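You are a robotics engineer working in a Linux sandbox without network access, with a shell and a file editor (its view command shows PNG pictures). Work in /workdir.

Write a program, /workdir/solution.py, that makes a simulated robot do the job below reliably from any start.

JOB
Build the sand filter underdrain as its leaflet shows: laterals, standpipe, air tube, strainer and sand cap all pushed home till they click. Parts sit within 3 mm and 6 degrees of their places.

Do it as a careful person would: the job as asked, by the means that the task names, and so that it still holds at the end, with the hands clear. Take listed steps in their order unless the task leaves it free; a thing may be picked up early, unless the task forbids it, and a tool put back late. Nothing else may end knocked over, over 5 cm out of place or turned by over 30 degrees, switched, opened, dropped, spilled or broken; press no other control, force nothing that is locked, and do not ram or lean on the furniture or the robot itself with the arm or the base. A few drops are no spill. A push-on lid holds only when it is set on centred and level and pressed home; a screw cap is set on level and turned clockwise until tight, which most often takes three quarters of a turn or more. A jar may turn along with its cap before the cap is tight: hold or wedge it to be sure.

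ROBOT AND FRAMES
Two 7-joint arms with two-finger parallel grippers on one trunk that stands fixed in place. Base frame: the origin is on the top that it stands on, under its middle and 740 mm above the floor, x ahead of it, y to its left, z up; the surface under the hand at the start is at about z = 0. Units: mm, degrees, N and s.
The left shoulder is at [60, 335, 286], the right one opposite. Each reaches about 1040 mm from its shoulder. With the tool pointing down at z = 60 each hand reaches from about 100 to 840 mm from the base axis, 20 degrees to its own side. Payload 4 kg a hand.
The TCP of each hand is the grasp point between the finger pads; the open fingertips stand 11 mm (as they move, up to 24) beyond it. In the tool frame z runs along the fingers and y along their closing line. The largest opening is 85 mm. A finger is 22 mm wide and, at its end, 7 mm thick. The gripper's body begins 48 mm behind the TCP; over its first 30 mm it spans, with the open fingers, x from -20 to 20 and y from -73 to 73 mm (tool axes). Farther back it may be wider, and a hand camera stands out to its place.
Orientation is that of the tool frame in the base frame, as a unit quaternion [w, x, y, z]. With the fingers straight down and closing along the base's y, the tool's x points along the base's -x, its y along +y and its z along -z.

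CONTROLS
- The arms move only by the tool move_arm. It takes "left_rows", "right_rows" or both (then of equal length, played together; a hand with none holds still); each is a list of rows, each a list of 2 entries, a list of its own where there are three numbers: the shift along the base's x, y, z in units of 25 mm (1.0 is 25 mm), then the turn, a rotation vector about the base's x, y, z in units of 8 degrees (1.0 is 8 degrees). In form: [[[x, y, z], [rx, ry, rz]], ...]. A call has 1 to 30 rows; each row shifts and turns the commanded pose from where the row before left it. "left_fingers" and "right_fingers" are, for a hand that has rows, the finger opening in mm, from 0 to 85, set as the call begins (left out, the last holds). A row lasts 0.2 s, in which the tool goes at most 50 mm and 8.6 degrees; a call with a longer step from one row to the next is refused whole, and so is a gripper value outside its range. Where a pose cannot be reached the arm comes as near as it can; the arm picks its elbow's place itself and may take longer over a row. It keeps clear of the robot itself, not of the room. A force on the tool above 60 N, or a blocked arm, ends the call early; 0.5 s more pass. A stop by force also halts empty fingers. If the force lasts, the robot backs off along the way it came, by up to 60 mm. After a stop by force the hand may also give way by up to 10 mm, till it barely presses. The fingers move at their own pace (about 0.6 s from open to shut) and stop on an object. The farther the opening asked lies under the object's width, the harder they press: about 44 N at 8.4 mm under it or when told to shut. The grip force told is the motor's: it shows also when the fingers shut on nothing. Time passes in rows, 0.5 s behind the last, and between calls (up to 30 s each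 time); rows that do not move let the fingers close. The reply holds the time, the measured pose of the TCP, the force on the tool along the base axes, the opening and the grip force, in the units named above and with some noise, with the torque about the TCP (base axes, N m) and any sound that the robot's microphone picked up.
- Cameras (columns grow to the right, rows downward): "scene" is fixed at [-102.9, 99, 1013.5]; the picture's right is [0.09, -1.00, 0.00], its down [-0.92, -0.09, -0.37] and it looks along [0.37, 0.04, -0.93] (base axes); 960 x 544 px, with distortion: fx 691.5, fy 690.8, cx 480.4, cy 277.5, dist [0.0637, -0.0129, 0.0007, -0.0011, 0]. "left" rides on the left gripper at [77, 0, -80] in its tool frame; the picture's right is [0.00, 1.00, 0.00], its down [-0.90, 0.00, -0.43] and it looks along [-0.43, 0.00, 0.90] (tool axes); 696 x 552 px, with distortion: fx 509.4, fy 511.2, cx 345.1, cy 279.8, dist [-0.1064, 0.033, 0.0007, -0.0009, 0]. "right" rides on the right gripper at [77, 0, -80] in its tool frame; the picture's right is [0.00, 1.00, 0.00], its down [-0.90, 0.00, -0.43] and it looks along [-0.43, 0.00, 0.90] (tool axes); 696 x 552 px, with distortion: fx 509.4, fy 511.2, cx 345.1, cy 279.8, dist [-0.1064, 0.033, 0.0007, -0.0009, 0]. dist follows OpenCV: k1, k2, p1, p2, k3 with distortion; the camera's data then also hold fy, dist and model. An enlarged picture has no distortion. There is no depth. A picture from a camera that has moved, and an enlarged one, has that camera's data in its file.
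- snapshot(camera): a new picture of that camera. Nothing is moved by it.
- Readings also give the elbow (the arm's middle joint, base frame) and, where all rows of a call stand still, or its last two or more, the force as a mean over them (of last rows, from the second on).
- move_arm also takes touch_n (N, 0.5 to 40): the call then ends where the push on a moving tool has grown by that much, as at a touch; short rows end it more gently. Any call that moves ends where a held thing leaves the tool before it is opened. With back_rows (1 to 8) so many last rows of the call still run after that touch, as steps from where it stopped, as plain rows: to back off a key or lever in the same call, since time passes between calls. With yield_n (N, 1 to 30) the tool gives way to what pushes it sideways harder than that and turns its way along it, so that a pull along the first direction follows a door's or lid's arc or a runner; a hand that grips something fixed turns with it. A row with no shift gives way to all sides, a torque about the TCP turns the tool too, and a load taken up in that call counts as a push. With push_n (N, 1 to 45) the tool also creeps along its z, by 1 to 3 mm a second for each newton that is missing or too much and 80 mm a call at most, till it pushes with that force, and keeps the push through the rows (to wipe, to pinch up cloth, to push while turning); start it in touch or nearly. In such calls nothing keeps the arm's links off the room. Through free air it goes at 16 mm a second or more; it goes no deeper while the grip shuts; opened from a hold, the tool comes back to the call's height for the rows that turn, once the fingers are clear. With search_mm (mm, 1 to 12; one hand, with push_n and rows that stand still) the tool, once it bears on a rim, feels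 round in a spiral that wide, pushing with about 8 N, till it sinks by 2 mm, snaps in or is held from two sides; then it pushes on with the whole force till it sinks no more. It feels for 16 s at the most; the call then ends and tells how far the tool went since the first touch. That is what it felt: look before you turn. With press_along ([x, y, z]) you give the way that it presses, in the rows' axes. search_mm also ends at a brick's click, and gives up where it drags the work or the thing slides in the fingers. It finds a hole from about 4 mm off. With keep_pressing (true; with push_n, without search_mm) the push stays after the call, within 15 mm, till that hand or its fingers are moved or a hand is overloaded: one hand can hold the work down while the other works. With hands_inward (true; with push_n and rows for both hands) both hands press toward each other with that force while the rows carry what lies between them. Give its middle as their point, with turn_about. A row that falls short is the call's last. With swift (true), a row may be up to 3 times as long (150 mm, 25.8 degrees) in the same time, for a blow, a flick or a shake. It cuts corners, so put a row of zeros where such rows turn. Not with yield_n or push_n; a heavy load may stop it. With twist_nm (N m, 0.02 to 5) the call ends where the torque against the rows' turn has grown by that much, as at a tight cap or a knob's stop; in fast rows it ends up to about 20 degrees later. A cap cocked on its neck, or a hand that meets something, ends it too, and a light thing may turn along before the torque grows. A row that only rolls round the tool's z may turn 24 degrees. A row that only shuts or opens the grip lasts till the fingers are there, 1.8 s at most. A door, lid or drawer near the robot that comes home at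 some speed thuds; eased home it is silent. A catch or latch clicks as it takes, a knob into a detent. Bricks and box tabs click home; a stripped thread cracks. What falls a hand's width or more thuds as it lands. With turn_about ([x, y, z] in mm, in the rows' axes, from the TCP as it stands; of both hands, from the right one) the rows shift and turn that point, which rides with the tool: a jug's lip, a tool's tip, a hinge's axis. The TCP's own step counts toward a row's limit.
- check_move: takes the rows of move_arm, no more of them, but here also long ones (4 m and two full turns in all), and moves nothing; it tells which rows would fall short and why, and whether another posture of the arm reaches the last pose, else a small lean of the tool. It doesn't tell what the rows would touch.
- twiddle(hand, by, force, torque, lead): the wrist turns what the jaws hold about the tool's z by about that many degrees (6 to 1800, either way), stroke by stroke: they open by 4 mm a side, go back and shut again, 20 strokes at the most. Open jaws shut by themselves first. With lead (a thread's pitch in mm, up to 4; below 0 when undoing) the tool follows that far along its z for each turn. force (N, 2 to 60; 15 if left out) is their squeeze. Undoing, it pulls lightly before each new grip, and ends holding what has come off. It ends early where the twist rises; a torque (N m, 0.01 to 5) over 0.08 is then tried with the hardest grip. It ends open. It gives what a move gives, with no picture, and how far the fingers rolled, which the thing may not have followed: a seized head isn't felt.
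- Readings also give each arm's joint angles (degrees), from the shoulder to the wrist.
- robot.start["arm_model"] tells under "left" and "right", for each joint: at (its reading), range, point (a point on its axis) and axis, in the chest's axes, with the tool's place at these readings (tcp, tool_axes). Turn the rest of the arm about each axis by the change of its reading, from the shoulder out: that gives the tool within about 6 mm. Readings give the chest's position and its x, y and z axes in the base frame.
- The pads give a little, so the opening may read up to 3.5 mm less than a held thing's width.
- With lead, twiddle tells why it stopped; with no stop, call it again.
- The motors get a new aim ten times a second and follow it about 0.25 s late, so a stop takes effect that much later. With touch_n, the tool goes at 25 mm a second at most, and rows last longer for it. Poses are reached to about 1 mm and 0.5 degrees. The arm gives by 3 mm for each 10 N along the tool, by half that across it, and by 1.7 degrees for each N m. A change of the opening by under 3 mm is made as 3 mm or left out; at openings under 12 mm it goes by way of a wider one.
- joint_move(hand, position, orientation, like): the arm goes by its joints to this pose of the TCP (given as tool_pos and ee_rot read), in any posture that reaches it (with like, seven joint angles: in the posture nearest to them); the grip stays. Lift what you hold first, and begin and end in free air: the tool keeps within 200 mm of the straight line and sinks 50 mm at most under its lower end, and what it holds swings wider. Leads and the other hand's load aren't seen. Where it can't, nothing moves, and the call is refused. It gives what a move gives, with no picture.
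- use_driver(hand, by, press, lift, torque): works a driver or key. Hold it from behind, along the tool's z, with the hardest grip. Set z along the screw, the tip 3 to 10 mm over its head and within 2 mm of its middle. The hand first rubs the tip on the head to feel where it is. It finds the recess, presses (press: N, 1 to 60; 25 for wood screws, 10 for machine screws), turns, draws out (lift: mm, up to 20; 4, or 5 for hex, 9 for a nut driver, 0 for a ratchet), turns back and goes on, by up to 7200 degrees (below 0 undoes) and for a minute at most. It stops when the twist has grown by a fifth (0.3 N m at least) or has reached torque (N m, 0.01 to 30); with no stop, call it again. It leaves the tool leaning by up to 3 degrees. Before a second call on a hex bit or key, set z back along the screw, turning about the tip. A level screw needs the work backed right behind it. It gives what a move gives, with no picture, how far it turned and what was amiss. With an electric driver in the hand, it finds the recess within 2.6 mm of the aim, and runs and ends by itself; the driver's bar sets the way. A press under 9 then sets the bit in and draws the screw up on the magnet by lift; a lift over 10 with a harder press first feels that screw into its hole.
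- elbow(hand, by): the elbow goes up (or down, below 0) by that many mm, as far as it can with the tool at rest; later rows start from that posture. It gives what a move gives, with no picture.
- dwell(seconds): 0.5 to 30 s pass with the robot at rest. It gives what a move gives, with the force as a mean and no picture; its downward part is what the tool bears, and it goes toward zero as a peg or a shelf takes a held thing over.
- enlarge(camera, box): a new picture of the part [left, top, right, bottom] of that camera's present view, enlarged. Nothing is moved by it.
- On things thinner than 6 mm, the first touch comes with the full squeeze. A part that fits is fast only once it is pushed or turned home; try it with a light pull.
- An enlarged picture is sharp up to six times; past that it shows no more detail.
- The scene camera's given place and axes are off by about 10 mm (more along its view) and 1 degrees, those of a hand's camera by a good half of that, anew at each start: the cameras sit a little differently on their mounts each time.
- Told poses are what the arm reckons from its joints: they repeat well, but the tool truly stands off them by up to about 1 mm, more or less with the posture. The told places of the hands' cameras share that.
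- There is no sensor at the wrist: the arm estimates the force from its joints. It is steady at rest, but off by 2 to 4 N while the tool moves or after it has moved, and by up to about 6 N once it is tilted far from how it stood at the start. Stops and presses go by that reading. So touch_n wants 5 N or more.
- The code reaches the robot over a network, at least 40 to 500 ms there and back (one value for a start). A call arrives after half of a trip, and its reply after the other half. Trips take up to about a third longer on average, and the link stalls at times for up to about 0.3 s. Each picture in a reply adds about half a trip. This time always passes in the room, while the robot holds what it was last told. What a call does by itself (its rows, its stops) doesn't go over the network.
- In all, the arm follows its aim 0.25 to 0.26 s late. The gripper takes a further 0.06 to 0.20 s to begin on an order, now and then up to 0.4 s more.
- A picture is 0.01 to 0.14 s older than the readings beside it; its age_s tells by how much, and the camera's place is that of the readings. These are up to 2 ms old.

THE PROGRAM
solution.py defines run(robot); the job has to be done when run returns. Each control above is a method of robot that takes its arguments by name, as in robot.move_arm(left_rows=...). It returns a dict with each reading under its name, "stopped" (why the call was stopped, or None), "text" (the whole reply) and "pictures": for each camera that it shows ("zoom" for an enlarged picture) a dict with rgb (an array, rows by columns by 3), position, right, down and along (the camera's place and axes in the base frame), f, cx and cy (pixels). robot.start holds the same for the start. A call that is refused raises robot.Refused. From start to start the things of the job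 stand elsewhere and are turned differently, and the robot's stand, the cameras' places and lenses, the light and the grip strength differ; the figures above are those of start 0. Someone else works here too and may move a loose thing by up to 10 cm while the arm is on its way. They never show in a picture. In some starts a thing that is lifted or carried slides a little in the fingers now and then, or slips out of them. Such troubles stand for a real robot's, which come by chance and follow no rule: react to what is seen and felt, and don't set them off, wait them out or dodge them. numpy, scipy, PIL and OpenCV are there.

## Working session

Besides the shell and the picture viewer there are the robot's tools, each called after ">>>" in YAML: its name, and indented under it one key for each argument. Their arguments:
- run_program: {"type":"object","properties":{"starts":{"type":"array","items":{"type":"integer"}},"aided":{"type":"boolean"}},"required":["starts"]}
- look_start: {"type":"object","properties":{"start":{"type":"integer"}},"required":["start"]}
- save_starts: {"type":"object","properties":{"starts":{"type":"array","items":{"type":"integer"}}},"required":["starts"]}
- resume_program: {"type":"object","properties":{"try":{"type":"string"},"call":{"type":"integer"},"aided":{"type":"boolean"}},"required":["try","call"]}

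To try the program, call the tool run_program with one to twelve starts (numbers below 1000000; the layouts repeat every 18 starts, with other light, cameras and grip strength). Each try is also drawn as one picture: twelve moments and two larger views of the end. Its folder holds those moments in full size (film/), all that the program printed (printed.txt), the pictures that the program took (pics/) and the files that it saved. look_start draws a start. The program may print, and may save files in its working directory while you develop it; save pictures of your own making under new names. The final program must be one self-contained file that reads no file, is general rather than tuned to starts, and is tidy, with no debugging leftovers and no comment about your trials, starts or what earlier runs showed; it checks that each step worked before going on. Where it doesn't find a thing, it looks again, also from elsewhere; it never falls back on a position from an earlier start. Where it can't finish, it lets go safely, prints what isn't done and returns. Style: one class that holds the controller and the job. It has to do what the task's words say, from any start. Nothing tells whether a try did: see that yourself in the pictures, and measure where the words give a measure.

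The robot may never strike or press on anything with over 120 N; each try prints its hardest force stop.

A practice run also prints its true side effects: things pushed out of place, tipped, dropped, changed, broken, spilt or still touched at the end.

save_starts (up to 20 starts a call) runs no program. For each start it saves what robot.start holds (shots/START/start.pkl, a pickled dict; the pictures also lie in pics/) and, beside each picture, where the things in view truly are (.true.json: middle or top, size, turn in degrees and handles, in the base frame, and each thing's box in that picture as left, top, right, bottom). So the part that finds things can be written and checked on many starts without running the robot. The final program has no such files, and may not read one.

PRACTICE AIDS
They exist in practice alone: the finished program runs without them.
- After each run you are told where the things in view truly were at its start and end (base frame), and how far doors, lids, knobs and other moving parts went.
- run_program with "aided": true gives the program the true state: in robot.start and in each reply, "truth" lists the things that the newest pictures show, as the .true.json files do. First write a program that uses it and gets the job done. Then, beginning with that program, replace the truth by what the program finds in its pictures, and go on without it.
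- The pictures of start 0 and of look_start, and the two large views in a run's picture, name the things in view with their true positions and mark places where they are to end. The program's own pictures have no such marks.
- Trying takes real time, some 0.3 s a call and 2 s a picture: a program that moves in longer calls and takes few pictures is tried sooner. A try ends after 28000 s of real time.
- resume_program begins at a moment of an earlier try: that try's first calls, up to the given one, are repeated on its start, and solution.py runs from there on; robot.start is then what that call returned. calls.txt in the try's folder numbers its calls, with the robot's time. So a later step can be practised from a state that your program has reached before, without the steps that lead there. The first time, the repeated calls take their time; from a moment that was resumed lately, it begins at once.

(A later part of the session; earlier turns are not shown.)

```bash
cd /workdir/runs; for r in 009 010 011 012; do echo "##### $r"; cat ${r}_start0/solution.py | head -70; cut -c1-230 ${r}_start0/printed.txt | head -60; done
```

```text
##### 009
import sys, os, time
sys.path.insert(0,'/workdir/dev')
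from base import *
from kin import *
def run(robot):
    b=B(robot); t0=time.time()
    A={h:Arm(robot.start['arm_model'][h],np.array(robot.start['chest position'])) for h in ('left','right')}
    def to(h,p,R):
        i,q=A[h].ik(frame(R,p)[None]); q=q[np.argsort(np.abs(q-b.last[h+'_joint angles']).max(1))]
        for k in q[:4]:
            try: b.jm(h,p,R,like=k.tolist()); print(k); b.show(h); return
            except robot.Refused as e: print('refused',e)
        print('none',len(q))
    def cam(h,c,al,up):
        R=camR(al,up); to(h,np.array(c)-R@np.array([77,0,-80]),R)
    to('left',[420,480,300],yawR(180))
    cam('right',[420,140,440],[0,1,-0.15],[0,0,1])
    for w in (85,0):
        b.grip('left',w); robot.snapshot(camera='right')
    to('left',[420,480,300],yawR(90))
    for w in (0,30,60,85):
        b.grip('left',w); robot.snapshot(camera='right'); b.show('left')
    print(time.time()-t0)
[ -22.76   12.09    0.06   94.1    -0.02   73.81 -157.18]
 t 2.2 [420.1 480.1 300.5] z [ 0.  0. -1.] F [-1.2, 0.0, 0.5] T [0.04, -0.15, 0.04] w 85.2 0.1 q [ -21   12    2   94    0   74 -157]  
refused it found no way there; nothing moved
refused it found no way there; nothing moved
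refused it found no way there; nothing moved
refused it found no way there; nothing moved
none 10
[-70.14  25.89 -69.95  92.62  24.7   79.   -92.79]
 t 9.8 [420.  479.6 299.7] z [-0. -0. -1.] F [0.1, 0.5, -0.2] T [-0.05, -0.11, 0.14] w 0.0 33.7 q [-68  24 -65  93  22  78 -90]  
 t 10.7 [420.1 479.6 299.7] z [-0. -0. -1.] F [0.2, 0.4, -0.2] T [-0.05, -0.09, 0.15] w 0.0 33.9 q [-68  24 -65  93  22  78 -90]  
 t 12.2 [420.1 479.6 299.7] z [-0. -0. -1.] F [0.2, 0.5, -0.2] T [-0.06, -0.11, 0.13] w 30.0 0.0 q [-68  24 -65  93  22  78 -90]  
 t 13.7 [420.  479.6 299.6] z [-0. -0. -1.] F [0.2, 0.4, -0.3] T [-0.05, -0.11, 0.16] w 60.0 0.1 q [-68  24 -65  93  22  78 -90]  
 t 15.1 [420.  479.6 299.6] z [-0. -0. -1.] F [0.2, 0.4, -0.2] T [-0.04, -0.1, 0.16] w 84.8 0.1 q [-68  24 -65  93  22  78 -90]  
17.360754013061523
##### 010
import sys, os, time
sys.path.insert(0,'/workdir/dev')
from base import *
from kin import *
def run(robot):
    b=B(robot); t0=time.time()
    A={h:Arm(robot.start['arm_model'][h],np.array(robot.start['chest position'])) for h in ('left','right')}
    def to(h,p,R): walk(b,A,h,p,R); b.show(h)
    def cam(h,c,al,up):
        R=camR(al,up); to(h,np.array(c)-R@np.array([77,0,-80]),R)
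    to('left',[420,480,300],yawR(180))
    cam('right',[420,140,440],[0,1,-0.15],[0,0,1])
    for w in (85,0):
        b.grip('left',w); robot.snapshot(camera='right')
    to('left',[420,480,300],yawR(90))
    for w in (0,30,60,85):
        b.grip('left',w); robot.snapshot(camera='right'); b.show('left')
    print(time.time()-t0)
  want [ -11.   10.   17.   95.   -2.   76. -152.] dev [ 0.7  0.1  1.  -0.  -0.3  0.2  0.2] 1.5 
  want [ -23.   12.    0.   94.   -0.   74. -157.] dev [ 1.6 -0.1  1.8  0.1 -0.4 -0.1  0.4] 3.1 
 t 3.9 [420.1 480.2 300.1] z [ 0.  0. -1.] F [-0.6, 0.1, 0.1] T [0.05, -0.24, 0.1] w 85.2 0.1 q [ -21   12    2   94    0   74 -157]  
  want [ 45.  26.  -0.  87. -22.  76. 137.] dev [ 0.5  0.   0.9  0.  -0.5  0.1  0.3] 5.9 
  want [ 43.  30.  -0.  91. -43.  79. 141.] dev [-2.4 -0.  -3.9 -0.   1.7 -1.3 -1.5] 7.8 
  want [ 42.  34.  -0.  95. -65.  82. 146.] dev [-2.   0.1 -3.1  0.   1.1 -1.4 -0.4] 9.7 
  want [ 40.  38.  -0.  98. -87.  84. 150.] dev [-1.9  0.3 -2.9 -0.3  1.1 -1.3 -0.3] 11.7 
  want [  39.   42.   -0.  102. -108.   87.  154.] dev [-1.  -0.  -1.5  0.   0.5 -0.9  0.4] 13.6 
  want [  37.   46.    0.  106. -130.   89.  158.] dev [-0.3  0.1 -0.2 -0.2  0.4 -0.1  0.2] 15.6 
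 t 16.4 [420.  238.8 389.3] z [0.01 0.96 0.3 ] F [1.0, 1.5, -2.3] T [0.47, -0.13, 0.21] w 85.2 0.0 q [  37   46    0  106 -131   89  159]  
  want [ -22.   12.    2.   94.   -0.   74. -134.] dev [-1.6  0.1 -2.  -0.1  0.3 -0.  -0.6] 21.1 
  want [ -22.   12.    1.   94.   -0.   74. -112.] dev [-0.8  0.1 -0.9 -0.2  0.1  0.1 -0.3] 23.1 
  want [-22.  12.   1.  94.  -0.  74. -90.] dev [ 0.5  0.   0.7 -0.1 -0.2  0.1 -0. ] 25.1 
  want [-23.  12.   0.  94.  -0.  74. -67.] dev [-1.3  0.1 -1.6 -0.1  0.3  0.1 -0.4] 27.0 
 t 27.9 [420.2 480.1 299.8] z [-0. -0. -1.] F [0.6, -0.4, 2.1] T [0.06, 0.0, 0.07] w 0.0 35.3 q [-24  12  -2  94   0  74 -68]  
 t 28.7 [420.2 480.  299.8] z [-0. -0. -1.] F [0.5, -0.4, 2.0] T [0.07, 0.0, 0.06] w 0.0 35.3 q [-24  12  -2  94   0  74 -68]  
 t 30.2 [420.2 480.1 299.8] z [-0. -0. -1.] F [0.5, -0.4, 2.0] T [0.05, 0.01, 0.07] w 30.0 0.0 q [-24  12  -2  94   0  74 -68]  
 t 31.7 [420.2 480.1 299.8] z [-0. -0. -1.] F [0.5, -0.5, 2.1] T [0.08, -0.01, 0.06] w 60.0 0.0 q [-24  12  -2  94   0  74 -68]  
 t 33.0 [420.2 480.1 299.8] z [-0. -0. -1.] F [0.5, -0.4, 2.1] T [0.05, -0.03, 0.06] w 84.8 0.0 q [-24  12  -2  94   0  74 -68]  
32.57280921936035
##### 011
import sys, os, time
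sys.path.insert(0,'/workdir/dev')
from base import *
from kin import *
def run(robot):
    b=B(robot); h='right'
    A={h:Arm(robot.start['arm_model'][h],np.array(robot.start['chest position'])) for h in ('left','right')}
    def to(h,p,R,**k): walk(b,A,h,p,R,step=45,verbose=False,**k); b.show(h,'to')
    def tr(*n): print('   TRUE',[(t['name'][-7:],t['centre'],t['yaw'],t['tilt']) for t in robot.snapshot(camera='left')['truth'] if any(k in t['name'] for k in n)])
    def cam(h,c,al,up):
        R=camR(al,up); to(h,np.array(c)-R@np.array([77,0,-80]),R)
    def push(n,Fs=(8,15,20,25,30,35,40,45)):
        for F in Fs:
            b.still(h,5,push_n=F,press_along=[0,0,-1]); b.show(h,f'push{F}')
            if b.last.get('heard'): break
        tr(n,'hub')
    cam('left',[420,440,400],[-100,-330,-230],[0,0,1])
    # standpipe
    R=yawR(180,-45); P=np.array([300,-172,31])-8*R[:,2]
    b.grip(h,55); to(h,P+[0,0,120],R); b.go(h,P,R); robot.snapshot(camera=h); b.grip(h,0); b.show(h,'grip')
    b.go(h,P+[0,0,250],R); robot.snapshot(camera=h)
    R2=rot('z',110)@rot('y',-90)@R; P=np.array([320,110,79+100])-8*R2[:,2]
    to(h,P+[0,0,70],R2); b.go(h,P+[0,0,10],R2); robot.snapshot(camera=h); tr('pipe')
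    b.go(h,P+[2.5,0,1],R2)
    b.still(h,5,push_n=12,press_along=[0,0,-1],search_mm=5); b.show(h,'search'); tr('pipe')
    push('pipe'); b.grip(h,50); tr('pipe'); b.go(h,b.pose(h)[0]-R2[:,2]*70*np.array([1,1,0]),R2)
    # tube
    R=yawR(90,-45); P=np.array([489,-50,27])-13*R[:,2]
    b.grip(h,25); b.go(h,[380,-100,300]); to(h,P+[0,0,150],R); b.go(h,P,R); robot.snapshot(camera=h); b.grip(h,0); b.show(h,'grip')
    b.go(h,P+[0,0,100],R); b.go(h,[400,-150,300],R); robot.snapshot(camera=h)
    R2=rot('z',115)@rot('x',-90)@R; P=np.array([284,110,71+100])-13*R2[:,2]
    to(h,P+[-20,-120,70],R2); b.go(h,P+[-30,-20,30],R2); b.go(h,P+[0,0,10],R2); robot.snapshot(camera=h); tr('tube')
    b.go(h,P+[0,0,1],R2)
    push('air tube'); b.grip(h,20); tr('air tube'); b.go(h,b.pose(h)[0]-R2[:,2]*50*np.array([1,1,0]),R2)
    tr('')
to t 14.4 [399.7 374.9 312.8] z [-0.29 -0.95 -0.14] F [-0.5, 1.4, 0.8] T [0.21, -0.13, 0.07] w 85.2 0.0 q [ -57   53  -34   83  149 -108  -48]  
to t 18.8 [ 305.6 -171.7  156.6] z [-0.71  0.   -0.7 ] F [1.2, 1.9, 0.1] T [-0.18, -0.03, 0.26] w 55.2 0.0 q [ 16  41  -5  96 -11  86 165]  
grip t 22.3 [ 306.3 -172.3   36.5] z [-0.71 -0.01 -0.71] F [-0.1, 1.2, 0.5] T [-0.14, -0.15, 0.14] w 31.6 43.3 q [  9  56 -16  97  -3  71 159]  
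refused [ 27.  25.  -5. 101.  90. -15. 123.] [590.3   88.71 304.78] it found no way there; nothing moved
refused [ 34.  23.   0. 106. 123. -54. 113.] [321.93 104.68 254.66] it found no way there; nothing moved
to t 35.3 [330.9  98.5 254.7] z [-0.21  0.67 -0.72] F [1.3, -1.1, -2.1] T [0.19, 0.22, 0.24] w 31.6 43.3 q [  16  103 -152  106   94  108  176]  {'right hand out of reach, approached as far as the arm can': 'row 14 (row 14: joint 
   TRUE [('andpipe', [327.0, 109.0, 263.0], 9.0, 11)]
search t 50.1 [330.   97.7 239.1] z [-0.21  0.67 -0.71] F [1.0, 0.5, -3.5] T [0.13, 0.2, 0.28] w 31.6 42.7 q [  15  105 -150  108   94  107  175]  {'right hand out of reach, approached as far as the arm can': 'row 3, 4, 5 (row 3: 
   TRUE [('andpipe', [327.0, 109.0, 252.0], 8.0, 11)]
push8 t 51.2 [330.   97.8 239.2] z [-0.21  0.67 -0.71] F [1.0, 0.7, -3.1] T [0.19, 0.35, 0.32] w 31.6 43.8 q [  16  105 -151  108   95  108  175]  {'right hand out of reach, approached as far as the arm can': 'row 1 (row 1: joint 
push15 t 52.1 [330.   97.7 239.2] z [-0.21  0.67 -0.71] F [0.9, 0.6, -3.2] T [0.2, 0.34, 0.3] w 31.6 43.3 q [  16  105 -151  108   95  108  175]  {'right hand out of reach, approached as far as the arm can': 'row 1 (row 1: joint 7
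push20 t 52.9 [330.   97.7 239.2] z [-0.21  0.67 -0.71] F [0.8, 0.6, -3.0] T [0.18, 0.33, 0.3] w 31.6 43.0 q [  16  105 -151  108   95  108  175]  {'right hand out of reach, approached as far as the arm can': 'row 1 (row 1: joint 
push25 t 53.8 [330.   97.7 239.2] z [-0.21  0.67 -0.71] F [0.8, 0.7, -3.1] T [0.19, 0.34, 0.3] w 31.6 43.1 q [  16  105 -151  108   95  108  175]  {'right hand out of reach, approached as far as the arm can': 'row 1 (row 1: joint 
push30 t 54.6 [330.   97.7 239.2] z [-0.21  0.67 -0.71] F [1.0, 0.8, -3.1] T [0.18, 0.34, 0.32] w 31.6 42.9 q [  16  105 -151  108   95  108  175]  {'right hand out of reach, approached as far as the arm can': 'row 1 (row 1: joint
push35 t 55.5 [330.   97.7 239.2] z [-0.21  0.67 -0.71] F [0.8, 0.7, -3.2] T [0.19, 0.33, 0.31] w 31.6 43.3 q [  16  105 -151  108   95  108  175]  {'right hand out of reach, approached as far as the arm can': 'row 1 (row 1: joint
push40 t 56.3 [330.   97.7 239.2] z [-0.21  0.67 -0.71] F [0.9, 0.7, -3.1] T [0.19, 0.34, 0.31] w 31.6 43.8 q [  16  105 -151  108   95  108  175]  {'right hand out of reach, approached as far as the arm can': 'row 1 (row 1: joint
push45 t 57.2 [330.   97.7 239.2] z [-0.21  0.67 -0.71] F [0.9, 0.7, -3.2] T [0.19, 0.35, 0.31] w 31.6 42.7 q [  16  105 -151  108   95  108  175]  {'right hand out of reach, approached as far as the arm can': 'row 1 (row 1: joint
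   TRUE [('andpipe', [327.0, 109.0, 252.0], 8.0, 11), ('ain hub', [320.0, 110.0, 44.0], -90.0, 0)]
   TRUE [('andpipe', [267.0, 248.0, 62.0], 32.0, 94)]
to t 72.0 [488.9 -59.5 185.9] z [-0.    0.71 -0.71] F [-0.1, 0.9, -1.4] T [-0.09, 0.05, 0.18] w 25.2 0.1 q [-35  60 -76 105  27  35  52]  
grip t 75.2 [488.5 -58.5  36.8] z [ 0.    0.7  -0.71] F [-1.0, -0.3, -0.5] T [-0.04, -0.15, -0.02] w 7.6 44.0 q [-29  72 -60 108  36  19  55]  
refused [-19. -21. -87. 135.  38.  18.  97.] [255.67 -13.88 250.19] it found no way there; nothing moved
to t 84.1 [256.1 -13.8 250.7] z [ 0.64  0.3  -0.71] F [0.5, -1.2, -0.4] T [0.11, 0.17, 0.12] w 7.6 43.8 q [ -33   -7 -114  135   67   33   67]  
   TRUE [('e brace', [208.0, 89.0, 15.0], -62.0, 0), ('ir tube', [285.0, 110.0, 198.0], 9.0, 0)]
push8 t 89.6 [275.3 105.  166.8] z [ 0.64  0.3  -0.71] F [2.2, -0.9, 1.8] T [0.1, 0.42, 0.26] w 7.6 43.7 q [ -58  -38 -125  123   51    8   74]  
push15 t 91.2 [274.6 105.5 163.3] z [ 0.64  0.3  -0.7 ] F [-2.3, -2.3, 13.8] T [-0.22, -0.23, 0.06] w 7.6 43.6 q [ -57  -38 -125  123   51    7   74]  {'heard': 'snap'}
   TRUE [('ir tube', [284.0, 110.0, 171.0], 9.0, 0), ('ain hub', [319.0, 109.0, 44.0], -90.0, 0)]
   TRUE [('ir tube', [283.0, 110.0, 171.0], 9.0, 0)]
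Traceback (most recent call last):
  File "solution.py", line 35, in run
    tr('')
    ~~^^^^
  File "solution.py", line 9, in tr
    def tr(*n): print('   TRUE',[(t['name'][-7:],t['centre'],t['yaw'],t['tilt']) for t in robot.snapshot(camera='left')['truth'] if any(k in t['name'] for k in n)])
                                                             ~^^^^^^^
KeyError: 'yaw'
##### 012
import sys, os, time
sys.path.insert(0,'/workdir/dev')
from base import *
from kin import *
def run(robot):
    b=B(robot); h='right'
    A={h:Arm(robot.start['arm_model'][h],np.array(robot.start['chest position'])) for h in ('left','right')}
    def j(q):
        q=np.array(q,float); T=A[h].fk(q[None])[0][0]; t=b.last['time_s']; t0=time.time()
        try:
            b.jm(h,T[:3,3],T[:3,:3],like=q.tolist())
            print('want',q.astype(int),np.round(T[:3,3]),'dev',np.round(b.last[h+'_joint angles']-q).astype(int),round(b.last['time_s']-t,1),round(time.time()-t0,1),b.last['stopped'] or '')
        except robot.Refused as e: print('REFUSED',q.astype(int),np.round(T[:3,3]),e,round(time.time()-t0,1))
    walk(b,A,'left',[350,620,350],yawR(180),step=45,verbose=False)
    j([20,0,0,90,0,74,133]); j([20,-15,0,90,0,50,100])
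    for q6 in (30,20,12,5,0,-5,-12,-20,-30): j([20,-20,0,100,0,q6,100])
    j([20,-20,0,100,0,30,100])
    for q4 in (120,130,135,139,142): j([20,-45,0,q4,0,40,100])
    j([20,-20,0,100,0,60,100])
    for q7 in (160,168,172): j([20,-20,0,100,0,60,q7])
    j([20,-20,0,100,0,60,60]); j([20,-20,0,100,0,60,-100]); j([20,-20,0,100,0,60,100])
    for q6 in (100,110,114): j([20,-10,0,60,0,q6,100])
    j([20,-10,0,90,0,60,100])
    for q5 in (45,90,135,170): j([20,-10,0,90,q5,60,100])
    j([20,-10,0,90,90,60,100]); j([20,-10,0,90,0,60,100])
    j([0,0,-45,100,0,60,100]); j([-19,-10,-87,120,38,40,97]); j([-19,-21,-87,135,38,30,97]); j([-19,-21,-87,135,38,18,97])
want [ 20   0   0  90   0  74 133] [ 435. -192.  409.] dev [3 0 3 0 0 0 0] 2.2 1.6 
want [ 20 -15   0  90   0  50 100] [ 481. -175.  596.] dev [0 0 0 0 0 0 0] 2.5 2.3 
want [ 20 -20   0 100   0  30 100] [ 488. -173.  630.] dev [0 0 0 0 0 0 0] 1.8 1.3 
want [ 20 -20   0 100   0  20 100] [ 502. -168.  682.] dev [0 0 0 0 0 0 0] 1.4 1.0 
want [ 20 -20   0 100   0  12 100] [ 506. -166.  725.] dev [ 0  0  0  0  1  0 -1] 1.2 1.6 
want [ 20 -20   0 100   0   5 100] [ 505. -167.  763.] dev [ 0  0  0  0  1  0 -2] 1.2 1.1 
want [ 20 -20   0 100   0   0 100] [ 502. -168.  789.] dev [ 0  0  0  0  2  0 -2] 1.1 0.9 
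want [ 20 -20   0 100   0  -5 100] [ 496. -170.  816.] dev [ 0  0  0  0  2  1 -2] 1.1 0.8 
want [ 20 -20   0 100   0 -12 100] [ 485. -174.  852.] dev [-1  0 -1  0  2  1 -3] 1.2 0.8 
want [ 20 -20   0 100   0 -20 100] [ 467. -180.  890.] dev [-2  0 -1  0  2  0 -3] 1.3 1.3 
want [ 20 -20   0 100   0 -30 100] [ 438. -191.  935.] dev [-2  0 -1  0  1  0 -2] 1.3 1.0 
want [ 20 -20   0 100   0  30 100] [ 488. -173.  630.] dev [1 0 0 0 1 0 0] 3.9 2.8 
want [ 20 -45   0 120   0  40 100] [ 329. -231.  534.] dev [-1  0  0  0 -1  0  2] 2.1 1.9 
want [ 20 -45   0 130   0  40 100] [ 312. -237.  433.] dev [ 1  0  0  0  1  0 -1] 1.3 1.0 
want [ 20 -45   0 135   0  40 100] [ 298. -242.  384.] dev [ 1  0  0  0  1  0 -1] 1.0 0.8 
want [ 20 -45   0 139   0  40 100] [ 284. -247.  346.] dev [ 1  0  0  0  2  0 -2] 1.0 0.8 
want [ 20 -45   0 142   0  40 100] [ 271. -252.  318.] dev [ 2  0  0  0  2  0 -2] 1.0 1.1 
want [ 20 -20   0 100   0  60 100] [ 402. -204.  499.] dev [ 2  0  1  0  1  0 -1] 2.7 2.1 
want [ 20 -20   0 100   0  60 160] [ 402. -204.  499.] dev [ 3  0  2  0  2  0 -2] 3.9 2.9 
want [ 20 -20   0 100   0  60 168] [ 402. -204.  499.] dev [ 2  0  1  0  1  0 -2] 1.2 1.2 
want [ 20 -20   0 100   0  60 172] [ 402. -204.  499.] dev [ 2  0  1  0  2  0 -2] 1.1 1.1 
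want [ 20 -20   0 100   0  60  60] [ 402. -204.  499.] dev [0 0 0 0 0 0 0] 6.4 6.1 
want [  20  -20    0  100    0   60 -100] [ 402. -204.  498.] dev [-3  0 -2  0 -2  0  2] 8.8 6.5 
want [ 20 -20   0 100   0  60 100] [ 402. -204.  499.] dev [ 2  0  1  0  1  0 -1] 10.8 7.7 
want [ 20 -10   0  60   0 100 100] [ 363. -218.  634.] dev [ 3  0  2  0  1  0 -1] 2.8 2.3 
want [ 20 -10   0  60   0 110 100] [ 317. -235.  611.] dev [ 3  0  2  0  0  0 -1] 1.4 0.9 
want [ 20 -10   0  60   0 114 100] [ 297. -242.  605.] dev [ 3  0  2  0  1  0 -1] 1.0 0.7 
want [ 20 -10   0  90   0  60 100] [ 469. -180.  518.] dev [ 2  0  2  0  1  0 -1] 3.5 2.5 
want [ 20 -10   0  90  45  60 100] [ 521. -363.  595.] dev [-2  0 -1  0 -1  0  0] 3.1 1.9 
want [ 20 -10   0  90  90  60 100] [ 517. -448.  781.] dev [-2  0 -2  0 -1  0  1] 3.1 3.1 
want [ 20 -10   0  90 135  60 100] [ 459. -386.  968.] dev [-4  0 -3  0  0  0 -1] 3.1 2.8 
want [ 20 -10   0  90 170  60 100] [ 398. -256. 1041.] dev [-3  0 -2  0 -1  0  0] 2.6 2.7 
want [ 20 -10   0  90  90  60 100] [ 517. -448.  781.] dev [-1  0 -1  0  0  0  0] 4.9 4.5 
want [ 20 -10   0  90   0  60 100] [ 469. -180.  518.] dev [2 0 1 0 1 0 0] 5.4 5.1 
want [  0   0 -45 100   0  60 100] [344. -39. 361.] dev [9 0 9 0 0 0 0] 2.7 2.9 
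want [-19 -10 -87 120  38  40  97] [304. -11. 317.] dev [ 0  0  0  0  1  0 -1] 3.1 2.7 
want [-19 -21 -87 135  38  30  97] [274. -77. 249.] dev [ 0  0 -1  0  1  1 -2] 1.5 2.7 
want [-19 -21 -87 135  38  18  97] [257. -15. 250.] dev [ 0  1 -1  0  2  0 -2] 1.5 1.0 
```

```bash
cd /workdir/runs; for r in 006 007 008; do echo "##### $r"; cat ${r}_start0/solution.py | head -50; cut -c1-200 ${r}_start0/printed.txt | head -40; done
```

```text
##### 006
import sys, os
sys.path.insert(0,'/workdir/dev')
from base import *
def run(robot):
    b=B(robot); h='left'
    b.show(h)
    for F in (15,20,25,30,35,40,45):
        b.still(h,5,push_n=F,press_along=[0,-1,0]); b.show(h,f'push{F}')
        print([(t['centre'],t['yaw'],t['tilt']) for t in robot.snapshot(camera='right')['truth'] if 'hub' in t['name'] or ('lateral' in t['name'] and t['centre'][1]<300)])
        if 'click' in b.last['text']: print(b.last['text']); break
    b.grip(h,42); b.show(h)
    b.go(h,[320,216,150])
    print(b.truth('lateral',h),b.truth('hub',h))
 t 33.6 [320.5 202.9  48. ] z [ 0. -0. -1.] F [-0.6, 4.5, 1.9] T [-0.1, 0.01, -0.01] w 24.4 43.8 q [ -2  34 -37 134  49  26  14]  {'arm_model': {'left': {'at': [1.05, 7.44, 33.91, 95.23, -4.22, 78.54,
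push15 t 35.3 [319.8 202.4  48.2] z [-0.  0. -1.] F [0.4, 15.4, 5.7] T [-0.29, 0.04, -0.02] w 24.4 43.8 q [ -1  34 -37 134  49  26  13]  
[([320.0, 202.0, 39.0], -1.0, 90), ([320.0, 109.0, 44.0], -90.0, 0)]
push20 t 37.1 [319.7 193.5  48.2] z [-0.  0. -1.] F [0.3, 11.1, 3.0] T [-0.23, 0.05, 0.16] w 24.4 44.0 q [  0  34 -37 133  48  27  12]  
[([320.0, 194.0, 39.0], -1.0, 90), ([320.0, 100.0, 44.0], -90.0, 0)]
push25 t 39.0 [319.6 180.6  48.3] z [-0.    0.01 -1.  ] F [0.6, 14.9, 4.3] T [-0.31, 0.29, 0.07] w 24.4 43.7 q [  2  35 -37 132  48  28  11]  
[([320.0, 181.0, 39.0], -1.0, 90), ([320.0, 87.0, 44.0], -90.0, 0)]
push30 t 40.9 [319.1 176.6  47.9] z [-0.01  0.01 -1.  ] F [1.3, 30.0, 9.1] T [-0.31, 0.03, 0.1] w 24.4 43.7 q [  4  35 -37 131  47  29  10]  
[([319.0, 177.0, 39.0], 0.0, 90), ([320.0, 83.0, 44.0], -89.0, 0)]
push35 t 42.8 [318.8 176.2  48.1] z [-0.01  0.03 -1.  ] F [1.9, 31.2, 8.8] T [-0.17, 0.05, 0.15] w 24.4 43.5 q [  5  35 -37 131  47  30  10]  
[([319.0, 177.0, 39.0], 0.0, 90), ([320.0, 83.0, 44.0], -89.0, 0)]
push40 t 44.7 [318.1 175.4  49.4] z [-0.01  0.07 -1.  ] F [3.3, 32.4, 8.2] T [-0.14, -0.15, 0.18] w 24.4 43.6 q [  7  35 -37 130  46  33   8]  
[([318.0, 176.0, 41.0], -3.0, 89), ([320.0, 83.0, 45.0], -89.0, 1)]
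push45 t 47.1 [317.3 175.3  49.8] z [-0.01  0.11 -0.99] F [0.4, 1.8, 1.0] T [0.13, -0.09, 0.04] w 24.4 43.9 q [ 10  36 -36 128  45  36   8] stopped in row 5 (left hand): the arm was blocked; the comma
[([317.0, 177.0, 41.0], -5.0, 89), ([320.0, 83.0, 44.0], -88.0, 1)]
 t 48.5 [317.4 174.2  50. ] z [-0.02  0.12 -0.99] F [0.0, -0.6, -0.3] T [0.08, -0.13, 0.12] w 42.0 0.1 q [ 10  36 -36 128  45  36   8]  {'stops so far': 1}
[([211.0, 326.0, 27.0], 0.0, 90), ([263.0, 327.0, 27.0], 0.0, 90), ([315.0, 327.0, 27.0], 0.0, 90), ([367.0, 327.0, 27.0], 0.0, 90), ([317.0, 179.0, 37.0], 13.0, 92), ([471.0, 328.0, 27.0], 0.0, 90)] 
##### 007
import sys, os
sys.path.insert(0,'/workdir/dev')
from base import *
def run(robot):
    b=B(robot); h='left'
    def tr(): print('   ',[(t['name'][-7:],t['centre'],t['yaw'],t['tilt']) for t in robot.snapshot(camera='scene')['truth'] if 'hub' in t['name'] or 'board' in t['name'] or ('lateral' in t['name'] and t['centre'][1]<300)])
    b.grip(h,42)
    b.go(h,[320,225,48],yawR(-90,-45)); b.show(h)
    b.go(h,[320,225,43],yawR(-90,-45)); b.show(h)
    b.grip(h,0); b.show(h)
    # right hand holds the ring
    R=yawR(-90,40)
    print(robot.check_move(right_rows=[[[0,0,0],[0,0,90/8]]])['text'])
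    b.jm('right',[320,20,200],R); b.show('right')
    b.go('right',np.array([320,110,74])-R[:,2]*60,R); b.show('right')
    b.go('right',np.array([320,110,72])-R[:,2]*8,R); b.show('right')
    b.grip('right',0); b.show('right')
    tr()
    for F in (15,20,25,30,35,40,45):
        b.still(h,5,push_n=F,press_along=[0,-1,0]); b.show(h,f'push{F}'); b.show('right','   ')
        tr()
        if 'click' in b.last['text']: print(b.last['text']); break
    b.grip(h,42); b.show(h)
    tr()
    robot.snapshot(camera='right');robot.snapshot(camera='left')
 t 36.8 [320.5 225.   47.8] z [ 0.   -0.7  -0.71] F [-1.0, 2.4, 1.7] T [0.08, -0.18, 0.14] w 42.0 0.1 q [-66  72 -65 136  53  23  57]  
 t 37.7 [319.1 224.8  43.1] z [ 0.   -0.7  -0.71] F [-1.6, 1.4, 0.9] T [0.14, -0.21, 0.21] w 42.0 0.1 q [-66  72 -64 136  53  22  56]  
 t 38.9 [319.8 225.   43. ] z [ 0.   -0.7  -0.71] F [-1.9, 1.0, 1.4] T [0.16, -0.31, 0.14] w 24.4 44.3 q [-65  72 -64 136  53  22  56]  
every row is in reach
 t 46.7 [319.9  19.9 199.8] z [ 0.    0.65 -0.76] F [-0.7, 0.7, -1.2] T [0.01, -0.11, 0.04] w 85.2 0.1 q [ -23   46  -83  127 -123  -21   -3]  
 t 48.3 [319.4  71.9 120.4] z [-0.01  0.64 -0.77] F [0.5, 0.6, -0.5] T [0.0, 0.08, 0.27] w 85.2 0.3 q [   7   39  -43  126 -114    6  -14]  
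 t 49.3 [319.  104.   80.5] z [-0.    0.64 -0.77] F [-0.7, -4.4, 6.6] T [-0.03, 0.54, 0.55] w 85.6 1.2 q [  23   42  -26  124 -126   16   -5]  
 t 51.1 [311.3 105.5  78.2] z [-0.02  0.64 -0.77] F [-9.4, -0.7, 3.6] T [-0.13, 0.72, 0.37] w 64.4 43.4 q [  24   42  -27  125 -126   16   -5]  
    [('lateral', [320.0, 204.0, 38.0], 10.0, 92), ('ain hub', [322.0, 110.0, 45.0], -89.0, 2), ('n board', [340.0, 110.0, 14.0], -90.0, 0)]
push15 t 53.0 [320.7 223.7  43.1] z [ 0.01 -0.7  -0.71] F [-0.2, 15.4, 1.2] T [0.2, -0.16, 0.2] w 24.4 43.4 q [-65  72 -63 136  54  21  56]  
    t 53.0 [311.8 104.3  78.1] z [-0.02  0.64 -0.77] F [-9.6, -2.9, 2.9] T [-0.01, 0.5, 0.49] w 64.4 43.9 q [  23   42  -27  125 -126   16   -5]  
    [('lateral', [321.0, 202.0, 38.0], 9.0, 92), ('ain hub', [322.0, 109.0, 45.0], -89.0, 2), ('n board', [341.0, 109.0, 14.0], -90.0, 0)]
push20 t 54.9 [321.3 222.4  43.2] z [ 0.01 -0.7  -0.71] F [1.1, 18.6, 1.5] T [0.24, -0.1, 0.26] w 24.4 43.5 q [-64  72 -63 136  54  21  55]  
    t 54.9 [312.5 103.2  78. ] z [-0.02  0.64 -0.77] F [-9.7, -5.3, 3.1] T [0.0, 0.54, 0.53] w 64.4 43.9 q [  23   42  -27  125 -126   16   -5]  
    [('lateral', [321.0, 201.0, 38.0], 8.0, 91), ('ain hub', [323.0, 108.0, 45.0], -89.0, 2), ('n board', [342.0, 108.0, 14.0], -90.0, 0)]
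push25 t 56.8 [322.1 220.7  43.3] z [ 0.01 -0.7  -0.71] F [1.4, 23.5, 2.6] T [0.14, -0.24, 0.25] w 24.4 43.8 q [-64  71 -62 137  54  20  55]  
    t 56.8 [313.1 101.5  78.1] z [-0.01  0.64 -0.77] F [-9.6, -7.8, 4.3] T [-0.09, 0.38, 0.54] w 64.4 43.8 q [  23   42  -26  125 -126   16   -5]  
    [('lateral', [322.0, 199.0, 38.0], 8.0, 91), ('ain hub', [324.0, 106.0, 45.0], -89.0, 2), ('n board', [342.0, 106.0, 14.0], -90.0, 0)]
push30 t 58.6 [324.7 217.   43. ] z [ 0.02 -0.7  -0.71] F [3.5, 29.0, 2.2] T [-0.08, -0.14, 0.41] w 24.4 43.6 q [-63  71 -62 137  54  18  54]  
    t 58.6 [315.9  98.   77.7] z [-0.01  0.63 -0.77] F [-8.3, -13.1, 4.5] T [-0.1, 0.0, 0.42] w 64.4 43.9 q [  23   41  -26  125 -126   16   -5]  
    [('lateral', [325.0, 195.0, 38.0], 9.0, 91), ('ain hub', [327.0, 102.0, 45.0], -89.0, 1), ('n board', [346.0, 103.0, 14.0], -90.0, 0)]
push35 t 60.5 [325.2 215.5  43.7] z [ 0.02 -0.69 -0.72] F [4.1, 35.2, 4.7] T [0.0, -0.17, 0.18] w 24.4 43.6 q [-62  70 -61 137  55  18  53]  {'heard': 'snap'}
    t 60.5 [315.7  97.3  77.6] z [-0.01  0.63 -0.78] F [-8.6, -15.0, 5.9] T [0.02, 0.0, 0.32] w 64.4 43.4 q [  23   41  -26  125 -126   16   -5]  {'heard': 'snap'}
    [('lateral', [325.0, 194.0, 38.0], 7.0, 91), ('ain hub', [327.0, 102.0, 45.0], -89.0, 1), ('n board', [346.0, 102.0, 14.0], -90.0, 0)]
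push40 t 62.4 [325.3 213.3  43.2] z [ 0.02 -0.69 -0.72] F [4.3, 40.5, 4.8] T [-0.08, -0.17, 0.2] w 24.4 43.6 q [-61  69 -61 137  55  17  53]  
    t 62.4 [315.8  95.9  77.8] z [-0.01  0.63 -0.78] F [-9.1, -18.1, 7.3] T [-0.04, -0.07, 0.38] w 64.0 43.7 q [  23   41  -26  125 -126   15   -5]  
    [('lateral', [325.0, 192.0, 38.0], 7.0, 91), ('ain hub', [327.0, 100.0, 45.0], -89.0, 1), ('n board', [346.0, 100.0, 14.0], -89.0, 0)]
push45 t 64.3 [325.6 210.7  43. ] z [ 0.02 -0.69 -0.72] F [2.8, 46.4, 5.1] T [0.02, -0.27, 0.26] w 24.4 43.7 q [-61  69 -60 137  55  16  52]  
    t 64.3 [316.3  93.6  77.9] z [-0.01  0.63 -0.78] F [-9.1, -22.3, 9.2] T [-0.19, 0.04, 0.16] w 64.0 43.0 q [  22   41  -26  125 -126   15   -5]  
    [('lateral', [325.0, 190.0, 38.0], 8.0, 91), ('ain hub', [327.0, 97.0, 45.0], -89.0, 1), ('n board', [347.0, 98.0, 14.0], -89.0, 0)]
 t 66.0 [319.2 192.9  42.9] z [-0.   -0.71 -0.71] F [-0.9, 1.6, 1.0] T [0.12, -0.06, 0.02] w 42.0 0.1 q [-57  69 -59 138  56  13  51]  
    [('lateral', [326.0, 192.0, 35.0], 21.0, 94), ('ain hub', [327.0, 100.0, 46.0], -89.0, 4), ('n board', [347.0, 98.0, 14.0], -89.0, 0)]
##### 008
import sys, os, time
sys.path.insert(0,'/workdir/dev')
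from base import *
def camR(al,up):
    al=np.array(al,float); al/=np.linalg.norm(al); d=-np.array(up,float); d-=al*(d@al); d/=np.linalg.norm(d)
    C=np.stack([np.cross(d,al),d,al],1)
    T=np.array([[0,1,0],[-0.903,0,-0.43],[-0.43,0,0.903]]).T
    return C@T.T
def run(robot):
    b=B(robot); t0=time.time()
    def cam(h,c,al,up):
        R=camR(al,up); u,_,v=np.linalg.svd(R); R=u@v
        try: b.jm(h,np.array(c)-R@np.array([77,0,-80]),R)
        except robot.Refused as e: print('refused',e)
        b.show(h)
    b.jm('left',[400,330,250],yawR(180)); b.show('left')
    cam('right',[400,-60,340],[0,1,0],[0,0,1])
    for w in (85,40,0):
        b.grip('left',w); robot.snapshot(camera='right')
    b.jm('left',[400,330,250],yawR(90)); b.show('left')
    for w in (0,20,40,60,85):
        b.grip('left',w); robot.snapshot(camera='right'); b.show('left')
    b.jm('left',[420,330,350],yawR(90))
    cam('right',[330,-100,450],[-1,0.35,-1.2],[0,0,1]); robot.snapshot(camera='right')
    cam('right',[120,-20,520],[-0.1,0,-1],[1,0,0]); robot.snapshot(camera='right')
    cam('right',[420,-330,480],[0.1,0,-1],[-1,0,0]); robot.snapshot(camera='right')
    cam('left',[200,300,380],[-0.5,-1,-0.7],[0,0,1]); robot.snapshot(camera='left')
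    cam('left',[450,200,500],[-1,-0.35,0],[0,0,1]); robot.snapshot(camera='left')
    print(time.time()-t0)
 t 3.5 [399.4 330.3 249.7] z [-0. -0. -1.] F [-0.7, 0.6, -0.3] T [0.01, -0.1, 0.11] w 85.2 0.2 q [  63   21   83  110  -22   68 -152]  
refused it found no way there; nothing moved
 t 3.5 [376.2   7.2 277.7] z [ 0.  0. -1.] F [0.0, 0.0, 0.0] T [0.01, 0.01, -0.01] w 85.2 0.0 q [ 46  22   0  84   0  74 133]  
 t 11.9 [399.9 330.1 250.1] z [ 0. -0. -1.] F [0.2, -0.1, -0.6] T [0.12, 0.03, -0.02] w 0.0 35.7 q [ 19   8  22 110  -4  63 -86]  
 t 12.8 [399.8 330.2 249.9] z [ 0. -0. -1.] F [0.2, 0.0, -0.7] T [0.12, 0.05, -0.01] w 0.0 35.6 q [ 19   8  22 110  -4  63 -86]  
 t 14.2 [399.8 330.2 249.9] z [ 0. -0. -1.] F [0.2, 0.0, -0.5] T [0.11, 0.03, -0.02] w 20.0 0.0 q [ 19   8  22 110  -4  63 -86]  
 t 15.7 [399.8 330.2 249.9] z [ 0. -0. -1.] F [0.1, -0.1, -0.5] T [0.12, 0.03, -0.02] w 40.0 0.0 q [ 19   8  22 110  -4  63 -86]  
 t 17.0 [399.8 330.2 249.9] z [ 0. -0. -1.] F [0.1, -0.1, -0.5] T [0.13, 0.04, -0.02] w 60.0 0.3 q [ 19   8  22 110  -4  63 -86]  
 t 18.5 [399.8 330.2 249.9] z [ 0. -0. -1.] F [0.1, 0.0, -0.5] T [0.12, 0.05, -0.03] w 84.8 0.0 q [ 19   8  22 110  -4  63 -86]  
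 t 24.2 [289.3 -85.8 347.6] z [-0.87  0.3  -0.39] F [1.1, 1.7, -1.6] T [-0.08, 0.18, 0.27] w 85.2 0.1 q [-15  53 -65  82 -14 100 111]  
 t 33.3 [ 74.7 -20.2 418.3] z [ 0.34 -0.   -0.94] F [1.4, 0.2, -0.6] T [0.03, 0.11, 0.15] w 85.2 0.1 q [-17 -40 -62  87 -22  98 -48]  
 t 40.0 [ 465.6 -329.8  379. ] z [-0.34 -0.   -0.94] F [0.1, 1.9, 0.0] T [-0.3, 0.11, 0.11] w 85.2 0.0 q [  25   32   51   61  -18  115 -161]  
 t 52.4 [169.2 236.5 294. ] z [-0.44 -0.89 -0.11] F [-2.1, 0.0, 0.7] T [0.14, -0.33, 0.18] w 84.8 0.2 q [ -14   36   30  134  154 -103   10]  
refused it found no way there; nothing moved
 t 52.4 [169.2 236.5 294. ] z [-0.44 -0.89 -0.11] F [-2.1, 0.0, 0.7] T [0.14, -0.33, 0.18] w 84.8 0.2 q [ -14   36   30  134  154 -103   10]  
48.93895220756531
```

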